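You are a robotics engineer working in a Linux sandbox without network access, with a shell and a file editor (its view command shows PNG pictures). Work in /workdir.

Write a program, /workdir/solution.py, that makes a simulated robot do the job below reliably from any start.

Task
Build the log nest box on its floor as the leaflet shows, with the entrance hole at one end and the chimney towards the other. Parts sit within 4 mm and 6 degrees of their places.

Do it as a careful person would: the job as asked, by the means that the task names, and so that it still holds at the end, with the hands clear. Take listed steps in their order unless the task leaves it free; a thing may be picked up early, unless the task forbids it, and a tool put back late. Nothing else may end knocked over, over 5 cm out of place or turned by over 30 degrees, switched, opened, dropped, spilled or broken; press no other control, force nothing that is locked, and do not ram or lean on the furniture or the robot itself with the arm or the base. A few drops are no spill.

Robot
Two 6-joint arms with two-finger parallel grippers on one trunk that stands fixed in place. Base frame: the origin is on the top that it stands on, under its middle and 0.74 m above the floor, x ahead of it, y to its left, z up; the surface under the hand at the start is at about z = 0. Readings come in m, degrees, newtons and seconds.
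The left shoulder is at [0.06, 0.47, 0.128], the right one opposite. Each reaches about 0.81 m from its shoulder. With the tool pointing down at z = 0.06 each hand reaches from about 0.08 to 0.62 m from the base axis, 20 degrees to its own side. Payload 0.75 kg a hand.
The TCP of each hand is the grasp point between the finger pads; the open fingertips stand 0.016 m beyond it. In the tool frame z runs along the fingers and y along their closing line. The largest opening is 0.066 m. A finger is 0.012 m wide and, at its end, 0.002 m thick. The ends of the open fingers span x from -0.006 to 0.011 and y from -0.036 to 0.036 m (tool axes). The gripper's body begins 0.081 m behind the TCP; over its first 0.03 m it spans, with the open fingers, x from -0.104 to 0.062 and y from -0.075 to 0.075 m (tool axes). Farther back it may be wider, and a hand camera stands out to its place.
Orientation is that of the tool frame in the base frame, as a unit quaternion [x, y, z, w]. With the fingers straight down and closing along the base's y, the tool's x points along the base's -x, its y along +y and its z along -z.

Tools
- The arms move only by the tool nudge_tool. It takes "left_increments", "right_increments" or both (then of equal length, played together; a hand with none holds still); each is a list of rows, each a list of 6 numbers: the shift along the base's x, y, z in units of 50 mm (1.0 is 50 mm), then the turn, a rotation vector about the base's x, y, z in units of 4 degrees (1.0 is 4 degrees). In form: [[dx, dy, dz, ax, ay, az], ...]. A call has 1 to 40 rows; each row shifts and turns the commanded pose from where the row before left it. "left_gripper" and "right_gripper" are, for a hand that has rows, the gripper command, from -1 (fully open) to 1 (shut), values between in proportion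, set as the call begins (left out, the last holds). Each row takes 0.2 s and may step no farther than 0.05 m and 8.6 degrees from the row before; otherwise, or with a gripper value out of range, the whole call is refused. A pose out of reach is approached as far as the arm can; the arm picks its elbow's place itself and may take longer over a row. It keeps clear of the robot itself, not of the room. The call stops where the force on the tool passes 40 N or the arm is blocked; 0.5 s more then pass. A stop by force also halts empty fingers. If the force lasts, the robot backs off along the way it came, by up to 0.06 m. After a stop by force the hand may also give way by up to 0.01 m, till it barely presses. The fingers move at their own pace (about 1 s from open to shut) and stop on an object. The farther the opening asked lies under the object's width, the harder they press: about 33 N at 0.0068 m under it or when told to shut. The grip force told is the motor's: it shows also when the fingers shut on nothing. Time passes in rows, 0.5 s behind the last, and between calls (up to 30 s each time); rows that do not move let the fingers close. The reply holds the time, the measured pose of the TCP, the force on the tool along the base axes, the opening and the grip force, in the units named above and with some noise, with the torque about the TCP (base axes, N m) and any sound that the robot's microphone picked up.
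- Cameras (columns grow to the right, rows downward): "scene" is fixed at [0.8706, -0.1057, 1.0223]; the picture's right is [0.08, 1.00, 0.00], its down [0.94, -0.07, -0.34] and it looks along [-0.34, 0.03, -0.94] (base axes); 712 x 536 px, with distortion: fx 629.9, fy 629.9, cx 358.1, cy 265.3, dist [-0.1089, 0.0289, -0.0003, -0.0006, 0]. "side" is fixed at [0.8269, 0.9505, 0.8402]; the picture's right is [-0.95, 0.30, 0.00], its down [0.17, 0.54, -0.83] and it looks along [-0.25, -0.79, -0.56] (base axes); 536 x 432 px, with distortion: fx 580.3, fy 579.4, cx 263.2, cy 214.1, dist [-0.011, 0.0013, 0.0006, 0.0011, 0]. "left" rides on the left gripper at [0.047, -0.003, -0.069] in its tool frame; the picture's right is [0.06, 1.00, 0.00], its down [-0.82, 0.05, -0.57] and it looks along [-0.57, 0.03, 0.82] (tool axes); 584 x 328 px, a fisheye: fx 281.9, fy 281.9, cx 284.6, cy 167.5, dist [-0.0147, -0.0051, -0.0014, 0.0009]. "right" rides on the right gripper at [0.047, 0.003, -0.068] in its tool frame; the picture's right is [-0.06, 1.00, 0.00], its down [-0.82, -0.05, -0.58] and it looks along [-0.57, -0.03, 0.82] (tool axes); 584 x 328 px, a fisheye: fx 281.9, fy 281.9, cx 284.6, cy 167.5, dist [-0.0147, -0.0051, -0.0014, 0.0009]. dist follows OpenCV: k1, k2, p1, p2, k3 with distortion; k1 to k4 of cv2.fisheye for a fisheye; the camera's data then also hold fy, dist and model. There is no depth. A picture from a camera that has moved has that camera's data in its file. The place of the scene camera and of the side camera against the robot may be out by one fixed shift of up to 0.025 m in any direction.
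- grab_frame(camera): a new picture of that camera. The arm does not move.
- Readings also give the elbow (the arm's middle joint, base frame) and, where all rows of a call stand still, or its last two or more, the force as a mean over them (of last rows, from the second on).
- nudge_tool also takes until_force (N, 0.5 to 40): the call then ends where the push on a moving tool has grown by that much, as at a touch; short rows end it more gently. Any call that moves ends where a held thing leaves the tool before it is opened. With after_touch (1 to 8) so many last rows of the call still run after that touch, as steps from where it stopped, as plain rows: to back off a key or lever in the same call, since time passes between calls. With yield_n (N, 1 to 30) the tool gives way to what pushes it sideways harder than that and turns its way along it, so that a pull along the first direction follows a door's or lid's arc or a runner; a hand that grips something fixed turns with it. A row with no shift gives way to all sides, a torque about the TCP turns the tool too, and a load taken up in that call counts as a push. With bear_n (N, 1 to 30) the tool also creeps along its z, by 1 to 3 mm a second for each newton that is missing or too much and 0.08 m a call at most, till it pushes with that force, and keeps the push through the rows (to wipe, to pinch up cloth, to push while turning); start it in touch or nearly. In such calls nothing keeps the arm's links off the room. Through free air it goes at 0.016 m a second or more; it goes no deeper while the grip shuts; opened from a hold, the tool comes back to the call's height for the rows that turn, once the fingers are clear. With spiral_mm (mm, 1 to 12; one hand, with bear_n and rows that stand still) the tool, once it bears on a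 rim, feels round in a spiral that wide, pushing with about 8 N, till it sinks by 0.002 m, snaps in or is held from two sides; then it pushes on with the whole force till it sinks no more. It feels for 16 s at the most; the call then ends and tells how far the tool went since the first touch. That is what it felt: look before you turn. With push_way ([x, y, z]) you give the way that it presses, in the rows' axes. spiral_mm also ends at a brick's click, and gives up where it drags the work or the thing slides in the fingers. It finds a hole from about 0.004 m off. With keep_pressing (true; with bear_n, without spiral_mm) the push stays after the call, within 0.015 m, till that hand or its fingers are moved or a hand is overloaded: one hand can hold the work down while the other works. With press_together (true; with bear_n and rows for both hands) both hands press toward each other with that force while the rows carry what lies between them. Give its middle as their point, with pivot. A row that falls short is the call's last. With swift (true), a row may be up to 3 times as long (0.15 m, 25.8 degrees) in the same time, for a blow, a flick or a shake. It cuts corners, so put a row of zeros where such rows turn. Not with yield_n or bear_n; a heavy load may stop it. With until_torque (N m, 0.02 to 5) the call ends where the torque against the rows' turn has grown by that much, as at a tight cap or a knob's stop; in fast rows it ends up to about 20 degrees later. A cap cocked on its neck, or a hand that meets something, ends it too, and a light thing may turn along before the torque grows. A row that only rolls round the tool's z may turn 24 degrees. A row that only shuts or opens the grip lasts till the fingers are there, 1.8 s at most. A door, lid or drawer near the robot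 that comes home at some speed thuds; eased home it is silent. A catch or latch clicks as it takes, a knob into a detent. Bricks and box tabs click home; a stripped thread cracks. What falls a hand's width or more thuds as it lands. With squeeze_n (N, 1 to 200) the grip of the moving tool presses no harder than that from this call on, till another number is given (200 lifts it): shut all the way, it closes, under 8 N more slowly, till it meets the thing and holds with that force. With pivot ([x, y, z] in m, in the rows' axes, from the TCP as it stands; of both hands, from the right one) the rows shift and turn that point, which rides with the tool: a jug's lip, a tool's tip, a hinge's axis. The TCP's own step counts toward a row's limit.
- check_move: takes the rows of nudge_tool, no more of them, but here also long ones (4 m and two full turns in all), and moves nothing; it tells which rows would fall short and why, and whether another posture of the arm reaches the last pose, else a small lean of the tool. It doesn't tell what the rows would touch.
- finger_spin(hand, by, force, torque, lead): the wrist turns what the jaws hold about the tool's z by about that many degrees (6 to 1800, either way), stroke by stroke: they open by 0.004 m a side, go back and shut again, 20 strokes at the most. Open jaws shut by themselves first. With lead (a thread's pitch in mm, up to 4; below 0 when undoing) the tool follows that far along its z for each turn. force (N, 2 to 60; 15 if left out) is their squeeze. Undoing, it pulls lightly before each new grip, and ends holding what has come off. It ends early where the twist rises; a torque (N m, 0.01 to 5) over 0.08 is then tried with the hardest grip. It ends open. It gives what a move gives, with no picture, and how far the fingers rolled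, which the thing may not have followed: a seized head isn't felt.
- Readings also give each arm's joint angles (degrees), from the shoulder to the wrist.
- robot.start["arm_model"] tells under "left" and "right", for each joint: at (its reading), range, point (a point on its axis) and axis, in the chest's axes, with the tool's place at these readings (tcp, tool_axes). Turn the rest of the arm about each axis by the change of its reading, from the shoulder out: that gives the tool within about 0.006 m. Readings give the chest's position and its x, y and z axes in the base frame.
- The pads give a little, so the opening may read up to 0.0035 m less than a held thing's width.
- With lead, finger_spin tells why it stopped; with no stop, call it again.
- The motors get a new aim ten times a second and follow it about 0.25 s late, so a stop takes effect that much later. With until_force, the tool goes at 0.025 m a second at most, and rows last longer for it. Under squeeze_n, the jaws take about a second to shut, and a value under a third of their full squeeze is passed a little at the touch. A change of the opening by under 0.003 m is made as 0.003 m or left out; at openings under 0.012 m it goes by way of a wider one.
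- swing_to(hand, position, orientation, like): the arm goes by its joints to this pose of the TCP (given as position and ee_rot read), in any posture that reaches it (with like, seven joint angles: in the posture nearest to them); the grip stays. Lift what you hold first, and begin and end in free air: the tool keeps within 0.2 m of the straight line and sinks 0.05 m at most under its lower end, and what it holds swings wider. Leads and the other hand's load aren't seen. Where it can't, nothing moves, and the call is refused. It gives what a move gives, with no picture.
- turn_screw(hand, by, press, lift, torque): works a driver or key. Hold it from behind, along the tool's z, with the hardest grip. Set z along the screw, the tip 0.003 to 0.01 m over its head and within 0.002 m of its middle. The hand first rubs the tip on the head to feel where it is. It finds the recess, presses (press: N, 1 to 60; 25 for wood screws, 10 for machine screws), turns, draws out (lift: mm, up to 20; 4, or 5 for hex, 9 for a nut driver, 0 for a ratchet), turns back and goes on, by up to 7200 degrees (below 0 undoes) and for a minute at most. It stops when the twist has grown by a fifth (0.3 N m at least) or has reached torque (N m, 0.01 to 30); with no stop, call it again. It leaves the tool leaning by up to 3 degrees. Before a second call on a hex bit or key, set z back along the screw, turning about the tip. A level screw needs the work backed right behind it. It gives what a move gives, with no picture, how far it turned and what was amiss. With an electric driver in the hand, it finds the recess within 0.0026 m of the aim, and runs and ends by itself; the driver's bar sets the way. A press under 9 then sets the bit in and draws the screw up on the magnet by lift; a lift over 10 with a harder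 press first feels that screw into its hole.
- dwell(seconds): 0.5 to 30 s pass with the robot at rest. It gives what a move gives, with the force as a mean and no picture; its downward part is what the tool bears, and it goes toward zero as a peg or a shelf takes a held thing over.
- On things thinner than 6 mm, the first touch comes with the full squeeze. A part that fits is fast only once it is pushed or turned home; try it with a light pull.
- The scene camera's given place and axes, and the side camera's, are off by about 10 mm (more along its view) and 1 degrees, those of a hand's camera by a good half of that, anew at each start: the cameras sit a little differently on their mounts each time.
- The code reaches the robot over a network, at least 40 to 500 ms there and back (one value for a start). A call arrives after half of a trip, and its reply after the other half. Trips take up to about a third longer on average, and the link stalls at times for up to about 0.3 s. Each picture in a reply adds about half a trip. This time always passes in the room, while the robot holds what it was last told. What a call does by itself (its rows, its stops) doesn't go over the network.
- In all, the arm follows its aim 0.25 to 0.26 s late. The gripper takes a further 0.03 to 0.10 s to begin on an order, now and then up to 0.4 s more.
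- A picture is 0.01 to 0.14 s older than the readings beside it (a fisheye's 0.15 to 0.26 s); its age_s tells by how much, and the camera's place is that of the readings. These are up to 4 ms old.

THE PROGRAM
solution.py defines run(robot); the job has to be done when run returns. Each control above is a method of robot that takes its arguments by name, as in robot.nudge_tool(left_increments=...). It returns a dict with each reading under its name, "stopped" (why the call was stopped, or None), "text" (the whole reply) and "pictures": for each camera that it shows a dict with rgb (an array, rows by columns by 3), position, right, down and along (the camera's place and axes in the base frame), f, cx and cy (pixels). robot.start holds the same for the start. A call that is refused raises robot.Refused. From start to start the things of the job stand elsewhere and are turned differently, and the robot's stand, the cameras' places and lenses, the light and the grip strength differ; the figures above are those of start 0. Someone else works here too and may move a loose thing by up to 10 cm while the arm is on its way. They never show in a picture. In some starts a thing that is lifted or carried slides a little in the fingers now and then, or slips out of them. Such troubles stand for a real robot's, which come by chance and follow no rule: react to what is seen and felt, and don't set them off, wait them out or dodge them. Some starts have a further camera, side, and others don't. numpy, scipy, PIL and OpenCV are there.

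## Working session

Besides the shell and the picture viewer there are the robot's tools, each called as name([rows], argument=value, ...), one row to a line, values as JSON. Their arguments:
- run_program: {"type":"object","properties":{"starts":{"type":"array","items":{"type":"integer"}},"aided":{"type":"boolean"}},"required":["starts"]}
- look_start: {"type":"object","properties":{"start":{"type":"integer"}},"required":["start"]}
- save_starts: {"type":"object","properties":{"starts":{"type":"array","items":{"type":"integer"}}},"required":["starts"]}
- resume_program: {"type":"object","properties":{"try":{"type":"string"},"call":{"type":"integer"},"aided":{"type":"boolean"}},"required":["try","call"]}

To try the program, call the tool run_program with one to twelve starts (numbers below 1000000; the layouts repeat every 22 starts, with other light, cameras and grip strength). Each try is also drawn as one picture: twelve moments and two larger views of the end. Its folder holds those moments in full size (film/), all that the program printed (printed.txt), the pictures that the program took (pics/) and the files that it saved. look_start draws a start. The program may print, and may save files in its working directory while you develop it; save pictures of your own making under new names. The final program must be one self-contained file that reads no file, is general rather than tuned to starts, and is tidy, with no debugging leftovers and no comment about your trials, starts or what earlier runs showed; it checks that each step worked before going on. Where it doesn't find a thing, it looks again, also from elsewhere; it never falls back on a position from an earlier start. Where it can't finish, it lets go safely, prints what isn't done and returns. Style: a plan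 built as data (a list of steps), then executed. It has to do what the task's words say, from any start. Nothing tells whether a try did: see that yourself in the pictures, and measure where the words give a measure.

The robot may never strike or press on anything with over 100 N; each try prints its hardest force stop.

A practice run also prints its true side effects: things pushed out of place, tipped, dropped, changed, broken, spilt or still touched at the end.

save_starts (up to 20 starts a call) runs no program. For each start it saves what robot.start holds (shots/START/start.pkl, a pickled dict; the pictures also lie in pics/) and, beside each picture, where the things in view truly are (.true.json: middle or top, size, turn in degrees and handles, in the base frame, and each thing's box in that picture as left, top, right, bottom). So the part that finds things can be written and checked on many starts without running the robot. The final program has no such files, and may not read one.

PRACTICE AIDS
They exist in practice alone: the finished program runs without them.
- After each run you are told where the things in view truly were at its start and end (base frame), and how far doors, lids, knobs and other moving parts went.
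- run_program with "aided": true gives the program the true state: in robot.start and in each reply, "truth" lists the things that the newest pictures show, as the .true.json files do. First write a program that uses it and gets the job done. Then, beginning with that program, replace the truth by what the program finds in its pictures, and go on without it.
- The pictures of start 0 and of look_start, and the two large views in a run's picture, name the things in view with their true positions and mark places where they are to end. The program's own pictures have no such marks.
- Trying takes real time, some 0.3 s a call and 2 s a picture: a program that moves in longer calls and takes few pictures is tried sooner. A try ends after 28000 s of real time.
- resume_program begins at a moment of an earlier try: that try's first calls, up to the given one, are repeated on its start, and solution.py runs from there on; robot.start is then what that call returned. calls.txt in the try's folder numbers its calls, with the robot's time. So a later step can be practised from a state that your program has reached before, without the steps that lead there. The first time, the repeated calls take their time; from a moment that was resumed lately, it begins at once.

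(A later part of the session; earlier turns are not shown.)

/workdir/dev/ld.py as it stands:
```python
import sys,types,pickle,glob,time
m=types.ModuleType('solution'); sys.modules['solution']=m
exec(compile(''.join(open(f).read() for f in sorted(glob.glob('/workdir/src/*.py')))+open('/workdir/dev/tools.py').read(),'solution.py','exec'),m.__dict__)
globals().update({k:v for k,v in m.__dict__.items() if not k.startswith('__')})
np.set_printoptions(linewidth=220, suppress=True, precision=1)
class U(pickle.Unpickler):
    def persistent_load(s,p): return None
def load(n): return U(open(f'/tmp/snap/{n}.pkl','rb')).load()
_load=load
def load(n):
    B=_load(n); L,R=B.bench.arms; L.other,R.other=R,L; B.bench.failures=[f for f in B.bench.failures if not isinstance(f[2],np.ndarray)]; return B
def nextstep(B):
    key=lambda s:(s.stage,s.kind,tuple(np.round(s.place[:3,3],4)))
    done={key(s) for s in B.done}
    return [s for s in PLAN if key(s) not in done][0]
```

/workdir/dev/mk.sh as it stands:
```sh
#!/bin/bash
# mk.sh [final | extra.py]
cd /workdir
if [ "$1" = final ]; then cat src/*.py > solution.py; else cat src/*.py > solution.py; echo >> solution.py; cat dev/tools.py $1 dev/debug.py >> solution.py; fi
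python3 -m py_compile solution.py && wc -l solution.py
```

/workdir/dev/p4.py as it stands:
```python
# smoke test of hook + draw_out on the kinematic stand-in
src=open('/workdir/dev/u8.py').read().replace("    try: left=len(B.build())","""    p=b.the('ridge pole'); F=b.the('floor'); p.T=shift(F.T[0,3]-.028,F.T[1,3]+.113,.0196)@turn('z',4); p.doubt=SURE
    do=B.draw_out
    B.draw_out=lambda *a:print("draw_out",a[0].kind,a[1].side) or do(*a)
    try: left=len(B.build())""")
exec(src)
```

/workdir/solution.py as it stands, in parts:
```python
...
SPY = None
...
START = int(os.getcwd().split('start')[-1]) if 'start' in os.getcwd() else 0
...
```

```bash
cd /workdir; cat src/h_job.py
```

```text
# ---------------------------------------------------------------- the plan, as the leaflet shows it

@dataclass(eq=False)
class Step:
    """One part, its pose on the floor (x along the sills, towards the chimney) and the stage that it rests on."""
    stage: int
    kind: str
    place: np.ndarray
    on: int


SILL, COURSE, WALL = 18 * MM, 12 * MM, 56 * MM
EAVES = SILL + 6 * COURSE
ACROSS = turn("z", 90)

FOUNDATION = Step(1, "floor", np.eye(4), 0)
PLAN = [
    *(Step(1 + n, "log", shift(z=SILL + n * COURSE) @ turn("z", 90 * (n % 2)) @ shift(y=side * WALL), n)
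      for n in range(1, 7) for side in (1, -1)),
    Step(8, "entrance gable", shift(-WALL, 0, EAVES) @ ACROSS, 7),
    Step(8, "plain gable", shift(WALL, 0, EAVES) @ ACROSS, 7),
    Step(9, "ridge pole", shift(z=EAVES + 67.5 * MM), 8),
    Step(10, "roof", shift(z=EAVES + 15.3 * MM), 8),
    Step(11, "chimney", shift(40.2 * MM, 0, EAVES + 126.6 * MM), 10),
]

# Where a part meets the parts below.
JOINTS = np.array([(-WALL, 0, 0), (WALL, 0, 0)])

# How high over its seat a part waits, and at what height it is sure to have engaged (mm).
DESCENTS = {"log": (13, 0), "plain gable": (14, 0), "entrance gable": (14, 0),
            "ridge pole": (22, 9), "roof": (22, 0), "chimney": (24, 11)}

# A part that lands on a rim is rubbed round through these shifts.
RUB = [shift()] + [shift(*turn("z", degrees)[:2, 0] * radius * MM)
                   for radius, step in ((1.7, 60), (3.1, 36)) for degrees in range(0, 360, step)]

# A part that keeps catching at one end is aimed, try by try, so many mm towards that end and degrees about the other.
DODGES = (1.6, 0), (1.6, 0.7), (1.6, -0.7), (3, 0), (-1.6, 0), (0, 0)

MOST_SETBACKS = 16


def misfit(thing, seat):
    """How far a part is off its seat at each of its two joints: along, across and upwards."""
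    joints = JOINTS * (0.2 if thing.kind == "chimney" else 1)
    return (apply(inverse(seat) @ nearest_twin(thing, seat), joints) - joints) * (1, 1, np.sign(seat[2, 2]))


def high_end(thing, seat):
    """The end at which a part is caught, 1 or -1 along its seat, or 0 if it lies about level."""
    rise, = np.diff(misfit(thing, seat)[:, 2])
    return np.sign(rise) * (abs(rise) > 7 * MM)


def underside(thing, T):
    return T[:3, 3] + (0, 0, thing.shape.low[2])


def squared(grip, grasp):
    """A thing's pose in the tool's frame once the pads have turned it parallel to themselves and centred it."""
    spot, normal = apply(grip @ grasp.squared, PINCH), (grip @ grasp.squared)[:3, 1]
    turned = moved(pose(spot), [0, 0, 0, *np.cross(normal, (0, 1, 0))]) @ pose(-spot) @ grip
    return shift(y=-spot[1]) @ turned


# ---------------------------------------------------------------- carrying it out

class Builder:
    def __init__(self, robot):
        self.bench = Bench(robot)
        self.done, self.tries = {}, collections.Counter()
        self.snags, self.fumbled = collections.defaultdict(list), None

    def prepare(self):
        """Finds everything, and settles which way round the box goes: the chimney towards the arm that fetches it."""
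        bench = self.bench
        bench.survey()
        floor = bench.the("floor")
        shoulder = bench.nearest_first((bench.the("chimney") or floor).middle)[0].shoulder
        floor.T = max(twins("floor", floor.T), key=lambda T: T[:3, 0] @ (shoulder - floor.middle))
        bench.built[floor] = None
        self.done[FOUNDATION] = floor

    def seat(self, step):
        """Where a part belongs on those below as they truly lie, drawn a little towards its place on the floor."""
        floor, pull, joints = self.bench.the("floor"), 0.4 * MM, []
        bearers = [old for old in self.done if old.stage == step.on]
        for joint in apply(step.place, JOINTS):
            below = min(bearers, key=lambda old: np.linalg.norm(old.place[:3, 3] - joint))
            actual = apply(nearest_twin(self.done[below], floor.T @ below.place) @ inverse(below.place), joint)
            joints.append(actual + np.clip(apply(floor.T, joint) - actual, -pull, pull))
        T = floor.T @ step.place
        skew = np.cross(T[:3, 0], unit(joints[1] - joints[0]))
        return moved(pose(np.mean(joints, axis=0), T[:3, :3]), [0, 0, 0, *skew])

    def places(self, step):
        return twins(step.kind, self.seat(step))

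    def aim(self, step, thing):
        """The seat as the part is turned, or a pose a little beside it once the part has caught at one end."""
        place, snags = min(self.places(step), key=lambda T: distance(T, thing.T)[1]), self.snags[step]
        if not snags:
            return place
        end, (along, degrees) = np.sign(place[:3, 0] @ snags[-1]), DODGES[(len(snags) - 1) % len(DODGES)]
        return place @ shift(-end * WALL) @ turn("z", degrees) @ shift(end * (WALL + along * MM))

    def sits(self, step, thing):
        """Whether the right part is down in its seat."""
        seat = self.seat(step)
        off = misfit(thing, seat)
        return (thing.kind == step.kind and np.linalg.norm(off[:, :2].mean(0)) < (3 + 0.2 * self.tries[step]) * MM
                and np.abs(off[:, 2]).max() < 3.5 * MM and distance(nearest_twin(thing, seat), seat)[1] < 5)

    def offset(self, step, thing):
        """How far a part stands beside its place on the floor, in that place's axes, and the place."""
        place = min(twins(step.kind, self.bench.the("floor").T @ step.place), key=lambda T: distance(T, thing.T)[1])
        return misfit(thing, place)[:, :2].mean(0), place

    def level(self, step, thing):
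        """Takes a seated part to lie level at the height of its place."""
        floor = self.bench.the("floor")
        on_floor = levelled(inverse(floor.T) @ nearest_twin(thing, floor.T @ step.place))
        thing.T = floor.T @ shift(z=step.place[2, 3] - on_floor[2, 3]) @ on_floor

    # -- handling one part

    def watch(self, arm, q, subjects):
        """Sends the other hand to where it best sees the load in that posture, the subjects below it and the floor."""
        bench, watcher, floor = self.bench, arm.other, self.bench.the("floor")
        load, = arm.cargo(q)
        things = bench.lying() + [load]
        working = [part for height in (0, 70 * MM) for part in arm.body(arm.raised(q, height))] + [load]
        view = copy.copy(bench.close_up)
        view.riding, view.screens = gripper(inverse(watcher.mount), FULL_WIDTH)[:2], arm.body(q)
        prior = np.linalg.inv(spread(3, 2))

        def blur(posture):
            if clearance(watcher.body(posture, FULL_WIDTH), working, 50 * MM) < 49 * MM:
                return np.inf
            view.T = watcher.tool(posture) @ watcher.mount
            line = view.outline(things, 8, list(dict.fromkeys([load, floor, *subjects])))
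            J = np.hstack([line.pull, np.cross(line.point - load.T[:3, 3], line.pull)])
            parts = (J[np.isin(line.owner, list(map(things.index, group)))] for group in ([load], subjects, [floor]))
            doubt = sum(share * np.linalg.inv(part.T @ part + prior) for share, part in zip((1, 1, 0.5), parts))
            return np.sqrt(np.diag(doubt) @ SEATING ** -2) + 0.1 * watcher.strain(posture)

        options = [posture for point in (load.middle, (load.middle + floor.middle) / 2)
                   for posture in bench.viewpoints(watcher, point, (0.17, 0.23, 0.3, 0.38), SHALLOW, 30 * MM)]
        best = min(options, key=blur, default=None)
        if best is None or blur(best) == np.inf:
            bench.park(watcher)
            return []
        if blur(watcher.q) > 1.15 * blur(best):
            if bench.apart(watcher, best) < 35 * MM:
                bench.travel(arm, arm.raised(q, 60 * MM))
            bench.travel(watcher, best, FULL_WIDTH)
        return [watcher]

    def approach(self, arm, thing, grasp, opening):
        """Brings the fingers to a thing, be it lying or held by the other hand."""
        bench, giver = self.bench, self.bench.holder(thing)
        eyes = [arm] + [giver] * bool(giver)
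        bench.failures.append((thing, arm, grasp))
        bench.travel(arm, arm.raised(arm.posture(thing.T @ grasp.T), 55 * MM), opening)
        if abs(arm.width - opening) > 4 * MM:
            arm.set_opening(opening)
        start = thing.T
        for _ in range(5):
            support = bench.look(*eyes)[thing]
            unseen = support.poor if giver else support.doubtful
            if unseen and thing.T is start and thing in bench.loose():
                bench.lose(thing)
            if unseen or np.greater(distance(thing.T, start), (15 * MM, 20)).any():
                raise Trouble(f"the {thing.kind} is not where it was")
            T = thing.T @ grasp.T
            if not giver and Router(bench, thing).squeeze(arm, thing.T, grasp.T, opening) == np.inf:
                raise Trouble(f"the way to the {thing.kind} is no longer free")
            if arm.poise(T, apply(T, PINCH), TAKING, 26 * MM) < 5 * MM:
                break
        for _ in range(3):
            if abs(arm.tool()[2, 3] - T[2, 3]) > 1.5 * MM:
                arm.descend(T, apply(T, PINCH), TAKING, 0.3)
        if arm.tool()[2, 3] - T[2, 3] > 4 * MM:
            raise Trouble(f"the fingers met something on their way to the {thing.kind}")

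    def draw_out(self, thing, arm, touch, way):
        """Hooks the shut fingertips behind a thing that lies too near the box to be gripped, and slides it away."""
        self.approach(arm, thing, touch, 0)
        T = DIP @ thing.T @ touch.T
        arm.descend(T, apply(T, PINCH), TAKING, 0.15)
        arm.move(arm.posture(way @ T), pace=0.15, touching=True)
        thing.T, thing.doubt = way @ thing.T, thing.doubt + ROUGHLY
        arm.move(arm.raised(arm.q, 60 * MM), pace=0.5)
        self.bench.park(arm)

    def take(self, arm, thing, grasp, opening):
        bench, giver = self.bench, self.bench.holder(thing)
        self.approach(arm, thing, grasp, opening)
        arm.set_opening(0)
        if not -5 * MM < arm.width - grasp.thickness < 7 * MM:
            arm.set_opening(opening)
            raise Trouble(f"the fingers missed the {thing.kind}")
        if giver:
            giver.set_opening(min(giver.thickness + 20 * MM, FULL_WIDTH))
            giver.load = None
        arm.load, arm.grip, arm.thickness = thing, inverse(arm.tool()) @ thing.T, grasp.thickness
        if arm.width < grasp.thickness:
            arm.grip = squared(arm.grip, grasp)
        bench.unbuild(thing)
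        bench.failures.pop()
        self.fumbled = None
        if giver:
            giver.move(giver.withdrawn(55 * MM), pace=0.5)
            bench.park(giver, False)
        else:
            arm.move(arm.raised(arm.q, 50 * MM), pace=0.5)
        self.check_load(arm)

    def check_load(self, arm, *watchers):
        if arm.has_lost_load() or self.bench.look(arm, *watchers)[arm.load].poor:
            raise Trouble(f"the {arm.load.kind} is no longer held as it was")

    def let_go(self, arm):
        """Opens the hand and lifts it clear."""
        arm.load.doubt = JUST_LET_GO
        arm.load = None
        arm.set_opening(min(arm.thickness + 10 * MM, FULL_WIDTH))
        arm.move(arm.withdrawn(55 * MM), pace=0.5)

    def lower(self, arm, T, tolerance=SEATING, bearing=False):
        """Lowers the load until its underside bears lightly at that pose."""
        arm.descend(shift(z=-1.5 * MM) @ T @ inverse(arm.grip), underside(arm.load, T), tolerance, 0.15, bearing)

    def rub(self, arm, T):
        """Rubs the load round on a rim, or only presses one that is caught at one end. Tells whether it sinks."""
        rim = arm.load.T[2, 3]
        for aside in RUB[:1] if high_end(arm.load, T) else RUB:
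            self.lower(arm, aside @ T, RUBBING, True)
            if arm.load.T[2, 3] < rim - 2.7 * MM or arm.has_lost_load():
                return True
        return False

    def bring_down(self, arm, place, engaged, watchers):
        """Lowers the load to where it engages, and from there into its seat. Tells whether it is seen to be down."""
        def is_down(T, tolerance):
            self.check_load(arm, *watchers)
            return misfit(arm.load, T)[:, 2].max() < tolerance * MM

        goal = shift(z=engaged) @ place
        self.lower(arm, goal)
        if not (is_down(goal, 3.5) or self.rub(arm, goal) and is_down(goal, 3.5)):
            return False
        if engaged:
            self.lower(arm, shift(*(arm.load.T - place)[:2, 3]) @ place, bearing=True)
        return not engaged or is_down(place, 6.5)

    def centre(self, arm, step, watchers):
        """Pushes a seated load, within the play of the joints below it, towards its place on the floor."""
        for attempt in range(3):
            off, place = self.offset(step, arm.load)
            if np.linalg.norm(off) < (2 if step.kind == "chimney" else 1.2) * MM:
                break
            beyond = np.clip(-0.5 * attempt * off, -2 * MM, 2 * MM)
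            self.lower(arm, place @ shift(*beyond, MM * np.sign(place[2, 2])), RUBBING, True)
            self.check_load(arm, *watchers)

    def set_in(self, arm, step, place):
        """Sets the arm's load in its seat, and lets go once it is seen to be down."""
        bench, thing = self.bench, arm.load
        hover, engaged = np.array(DESCENTS[thing.kind]) * MM
        q = arm.posture(place @ inverse(arm.grip))
        below = [part for old, part in self.done.items() if old.stage >= step.on - 1 or step.kind == "roof"]
        watchers = self.watch(arm, arm.raised(q, hover), below)
        bench.travel(arm, arm.raised(q, hover + 25 * MM), make_room=not watchers)
        for _ in range(4):
            for _ in range(5):
                self.check_load(arm, *watchers)
                place = self.aim(step, thing)
                if arm.poise(place @ inverse(arm.grip), underside(thing, place), SEATING, hover) < 3 * MM:
                    break
            if thing.kind != step.kind:
                raise Trouble("this is the other gable")
            if self.bring_down(arm, place, engaged, watchers):
                self.centre(arm, step, watchers)
                bench.built[thing] = next(part for old, part in self.done.items() if old.stage == step.on)
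                self.done[step] = thing
                self.let_go(arm)
                bench.look(arm, *watchers)
                astray = np.linalg.norm(self.offset(step, thing)[0]) > 2.6 * MM
                if astray and self.tries[step] < 3 and step.kind != "chimney":
                    del self.done[step]
                return
            if high_end(thing, place):
                self.snags[step].append(high_end(thing, place) * place[:3, 0])
            arm.move(arm.raised(arm.q, hover), pace=0.3)
        raise Trouble(f"the {thing.kind} does not go down into its place")

    def put_down(self, arm, away_from=None, places=()):
        """Lays the arm's load on a free spot of the board."""
        bench = self.bench
        at = Router(bench, arm.load, places).spot(arm, away_from)
        if at is None:
            raise Trouble(f"there is no room to put the {arm.load.kind} down")
        bench.travel(arm, arm.raised(arm.posture(at @ inverse(arm.grip)), 55 * MM))
        bench.look(arm)
        if distance(arm.load.T, at)[1] > 12:
            dangling = replace(arm.load)
            lay(dangling, bench.the("board"))
            at = dangling.T
        at = shift(z=max(0, 1.5 * MM - bench.headroom(at @ inverse(arm.grip), arm.thickness))) @ at
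        arm.poise(at @ inverse(arm.grip), at[:3, 3], TAKING, 12 * MM)
        self.lower(arm, at)
        self.let_go(arm)
        bench.look(arm)

    def pick(self, router, choice):
        arm, grasp = choice
        self.take(arm, router.thing, grasp, router.opening(arm, grasp)[1])
        return arm

    def clear_away(self, thing):
        router = Router(self.bench, thing)
        choice, origin = router.any_grasp(), thing.middle
        if choice:
            return self.put_down(self.pick(router, choice), origin)
        hook = router.hook()
        if hook is None:
            raise Trouble(f"the {thing.kind} is in the way and cannot be taken")
        return self.draw_out(thing, *hook)

    # -- one step of the plan

    def fetch(self, step, parts):
        """Takes up one of the parts, or else moves it or a thing that hinders. Tells which arm holds the part."""
        bench, places = self.bench, self.places(step)
        routers = [Router(bench, thing, places) for thing in parts]
        if routers[0].place_is_open():
            for routes in (Router.direct, Router.relay), (Router.any_grasp,):
                for router, route in itertools.product(routers, routes):
                    choice = route(router)
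                    if choice:
                        return self.pick(router, choice)
        for means, thing in itertools.product((Router.any_grasp, Router.hook), parts):
            ends = [Thing(thing.kind, T) for T in (thing.T, places[0])]
            near = sorted(bench.loose(), key=lambda other: min(clearance([other], [end], 0.2) for end in ends))
            for other in near[:6]:
                router = Router(bench, thing, places, other)
                if router.place_is_open() and means(router) and (other is thing or Router(bench, other).any_grasp()):
                    return self.clear_away(other)
        raise Trouble(f"no {step.kind} can be brought to its place")

    def deliver(self, step, arm):
        """Gets a held part into its seat: at once, by way of the other hand, or else puts it down to take it anew."""
        bench = self.bench
        for _ in range(3):
            router, taker = Router(bench, arm.load, self.places(step)), arm.other
            cost, place = router.ends(arm, inverse(arm.grip), arm.thickness)
            grasp = None if cost < 6 else router.taker(arm, inverse(arm.grip), arm.thickness, min(cost, 12))[1]
            at = grasp and router.meeting(arm, grasp)
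            if at is None:
                break
            bench.park(taker)
            bench.travel(arm, arm.posture(at @ inverse(arm.grip)))
            self.check_load(arm)
            self.take(taker, arm.load, grasp, grasp.thickness + 24 * MM)
            arm = taker
        if cost < 12:
            self.set_in(arm, step, place)
        else:
            self.put_down(arm, places=self.places(step))

    def strays(self):
        """The things on the box that have no business there, uppermost first."""
        bench, floor = self.bench, self.bench.the("floor")
        over_floor = [thing for thing in bench.loose()
                      if (np.abs(apply(inverse(floor.T) @ thing.T, thing.shape.skin)[:, :2]).max(1) < 88 * MM).any()]
        struck_off = [thing for thing in bench.built if thing not in self.done.values()]
        return sorted(over_floor, key=lambda thing: -thing.middle[2]) + struck_off[::-1]

    def carry_out(self, step):
        """Makes one move towards the step. Parts nearest to the box go first, while its walls are low."""
        bench, strays = self.bench, self.strays()
        arm = next((arm for arm in bench.arms if arm.load), None)
        if arm and (strays or arm.load.kind != step.kind):
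            return self.put_down(arm)
        if len(strays) > 1 or strays and strays[0].kind != step.kind:
            return self.clear_away(strays[0])
        if not arm:
            parts = strays or [thing for thing in bench.loose() if thing.kind == step.kind]
            if not parts:
                return bench.hunt()
            box = bench.the("floor").middle
            arm = self.fetch(step, sorted(parts, key=lambda thing: np.linalg.norm(thing.middle - box)))
        if arm:
            self.deliver(step, arm)

    # -- the whole job

    def review(self):
        """Looks over the bench, and strikes off each top part that is not in its seat. Tells which steps are left."""
        bench, top = self.bench, max(step.stage for step in self.done)
        bench.covered = {thing for step, thing in self.done.items() if FOUNDATION.stage < step.stage < top}
        bench.glance()
        bench.inspect()
        if any(bench.missing.values()) and not bench.hunted:
            bench.hunt()
        for step, thing in list(self.done.items())[1:]:
            if thing in bench.built and (step.stage < top or self.sits(step, thing)):
                self.level(step, thing)
            else:
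                del self.done[step]
        if max(step.stage for step in self.done) < top:
            return self.review()
        return [step for step in PLAN if step not in self.done]

    def recover(self):
        """After a mishap: notes what was dropped, gets the hands clear, and puts down an ill-held or stubborn load."""
        bench = self.bench
        for arm in sorted(bench.arms, key=lambda arm: arm.load is not None):
            if arm.has_lost_load():
                bench.lose(arm.load)
                arm.load = None
            if not arm.load and arm.width < 32 * MM:
                arm.set_opening(max(arm.width + 10 * MM, 25 * MM))
            if bench.room(arm, arm.q).min() < 20 * MM:
                arm.move(arm.raised(arm.q, 50 * MM) if arm.load else arm.withdrawn(55 * MM), pace=0.4)
        for arm in bench.arms:
            if not arm.load:
                bench.park(arm, False)
        for arm in bench.arms:
            if arm.load and (bench.look(arm)[arm.load].poor or arm.load is self.fumbled):
                self.put_down(arm)
            self.fumbled = arm.load or self.fumbled

    def build(self):
        """Works through the plan until it is done or one step has failed too often. Tells which steps are left."""
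        left, troubled = list(PLAN), False
        while left and self.tries[left[0]] < MOST_SETBACKS:
            step = None
            try:
                if troubled:
                    self.recover()
                if not self.done:
                    self.prepare()
                left, troubled = self.review(), False
                for step in left[:1]:
                    self.tries[step] += 1
                    self.carry_out(step)
            except Exception as trouble:
                print(f"Stage {left[0].stage}: {trouble}.")
                self.tries[left[0]] += step is None
                troubled = True
        return left

    def finish(self):
        """Lays down whatever is still held, and takes both hands clear of the work."""
        for attempt in range(3):
            try:
                if attempt:
                    self.recover()
                for arm in self.bench.arms:
                    if arm.load:
                        self.put_down(arm)
                for arm in self.bench.arms:
                    self.bench.park(arm)
                return
            except Exception as trouble:
                print(f"While clearing up: {trouble}.")


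def run(robot):
    builder = Builder(robot)
    left = builder.build()
    builder.finish()
    for step in left:
        print(f"Not done: the {step.kind} of stage {step.stage}.")
    if not left:
        worst = max(np.linalg.norm(builder.offset(step, thing)[0]) for step, thing in builder.done.items())
        print(f"The nest box is built. No part is seen more than {worst / MM:.1f} mm beside its place.")
```

```bash
cd /workdir; export OMP_NUM_THREADS=1; bash dev/mk.sh dev/wrap_tip.py; (FROM=9 timeout 500 python3 dev/p4.py 9 2>&1 | tail -8) & (timeout 500 python3 dev/u8.py 15 2>&1 | tail -8); wait; cat dev/w3.py | head -40
```

```text
2574 solution.py
draw_out ridge pole left
9 False [] 7.3s 10 31
9 True ['Lrid(412,92) o-24 l40 c0 w40', 'gap19', '>Rrid(331,-65) o12 l-30 c0 w40', 'NEAR14'] 4.8s 31 87
10 True ['Lroo(422,259) o-13 l30 c0 w52', 'gap12', '>Rroo(329,0) o13 l-50 c0 w52'] 4.3s 52 150
11 True ['Lchi(642,340) o0 l0 c50 w49'] 2.2s 64 177
9 left 0 {'pick': 3, 'hand': 2, 'near14': 1} cpu 29 sim 177
7 True ['Rlog(572,-427) o0 l0 c0 w46'] 1.3s 121 241
7 True ['Rlog(572,-480) o0 l-20 c0 w46'] 1.4s 132 265
8 True ['Lent(585,130) o0 l-60 c0 w46'] 1.9s 143 283
8 True ['Rpla(350,-295) o0 l0 c0 w46'] 1.3s 154 301
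9 True ['Lrid(430,122) o24 l-50 c0 w40', 'gap20', '>Rrid(333,-65) o-12 l20 c0 w40'] 5.7s 175 355
10 True ['Lroo(421,262) o-13 l50 c0 w52', 'gap13', '>Rroo(330,-60) o13 l-20 c0 w52', 'NEAR14'] 5.6s 198 427
11 True ['Lchi(584,339) o0 l0 c50 w49'] 2.0s 210 453
15 left 0 {'pick': 17, 'hand': 2, 'near14': 1} cpu 44 sim 453
exec(open('/workdir/dev/ld.py').read())
import os
for n in [os.path.basename(p)[:-4] for p in sorted(glob.glob('/tmp/snap/02[5-8]_*.pkl'))]:
    B=load(n); b=B.bench; th=b.the('ridge pole')
    if th is None or th not in b.loose() or len(b.close_up.outline(b.things,5,[th]).pixel)<40: continue
    T=th.T; b.check_roll(th,[b.close_up]); print(n,'%.0f -> %.0f'%(T[2,2],th.T[2,2]), six(gap(th.T,T))[:3])
```

```bash
cd /workdir; export OMP_NUM_THREADS=1; timeout 560 python3 dev/w3.py 2>&1 | tail -40; bash dev/mk.sh final; awk 'length>120' solution.py | wc -l; cp solution.py dev/solution_final_031.py; rm -rf dev/src031; cp -r src dev/src031
```

```text
026_start156_150 1 -> 1 [0. 0. 0.]
026_start156_164 1 -> 1 [0. 0. 0.]
026_start163_169 1 -> 1 [0. 0. 0.]
028_start154_547 0 -> 1 [-2.3 -0.6 -3.6]
028_start154_556 1 -> 1 [0. 0. 0.]
028_start154_566 1 -> 1 [0. 0. 0.]
028_start154_568 -0 -> 1 [-3.8 -0.2 -3.6]
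028_start154_570 -0 -> 1 [-4.1 -0.2 -3.4]
028_start163_624 1 -> 1 [0. 0. 0.]
028_start163_628 1 -> 1 [0. 0. 0.]
028_start163_650 1 -> 1 [0. 0. 0.]
028_start163_658 1 -> 1 [0. 0. 0.]
028_start163_660 1 -> 1 [0. 0. 0.]
028_start163_662 1 -> 1 [0. 0. 0.]
2358 solution.py
0
```

```bash
cd /workdir; cmp solution.py dev/solution_final_031.py && echo same; wc -l solution.py; ls runs | tail -3; grep -c "SPY\|_print\|START" solution.py
```

```text
same
2358 solution.py
030_start158
030_start160
030_start165
0
```

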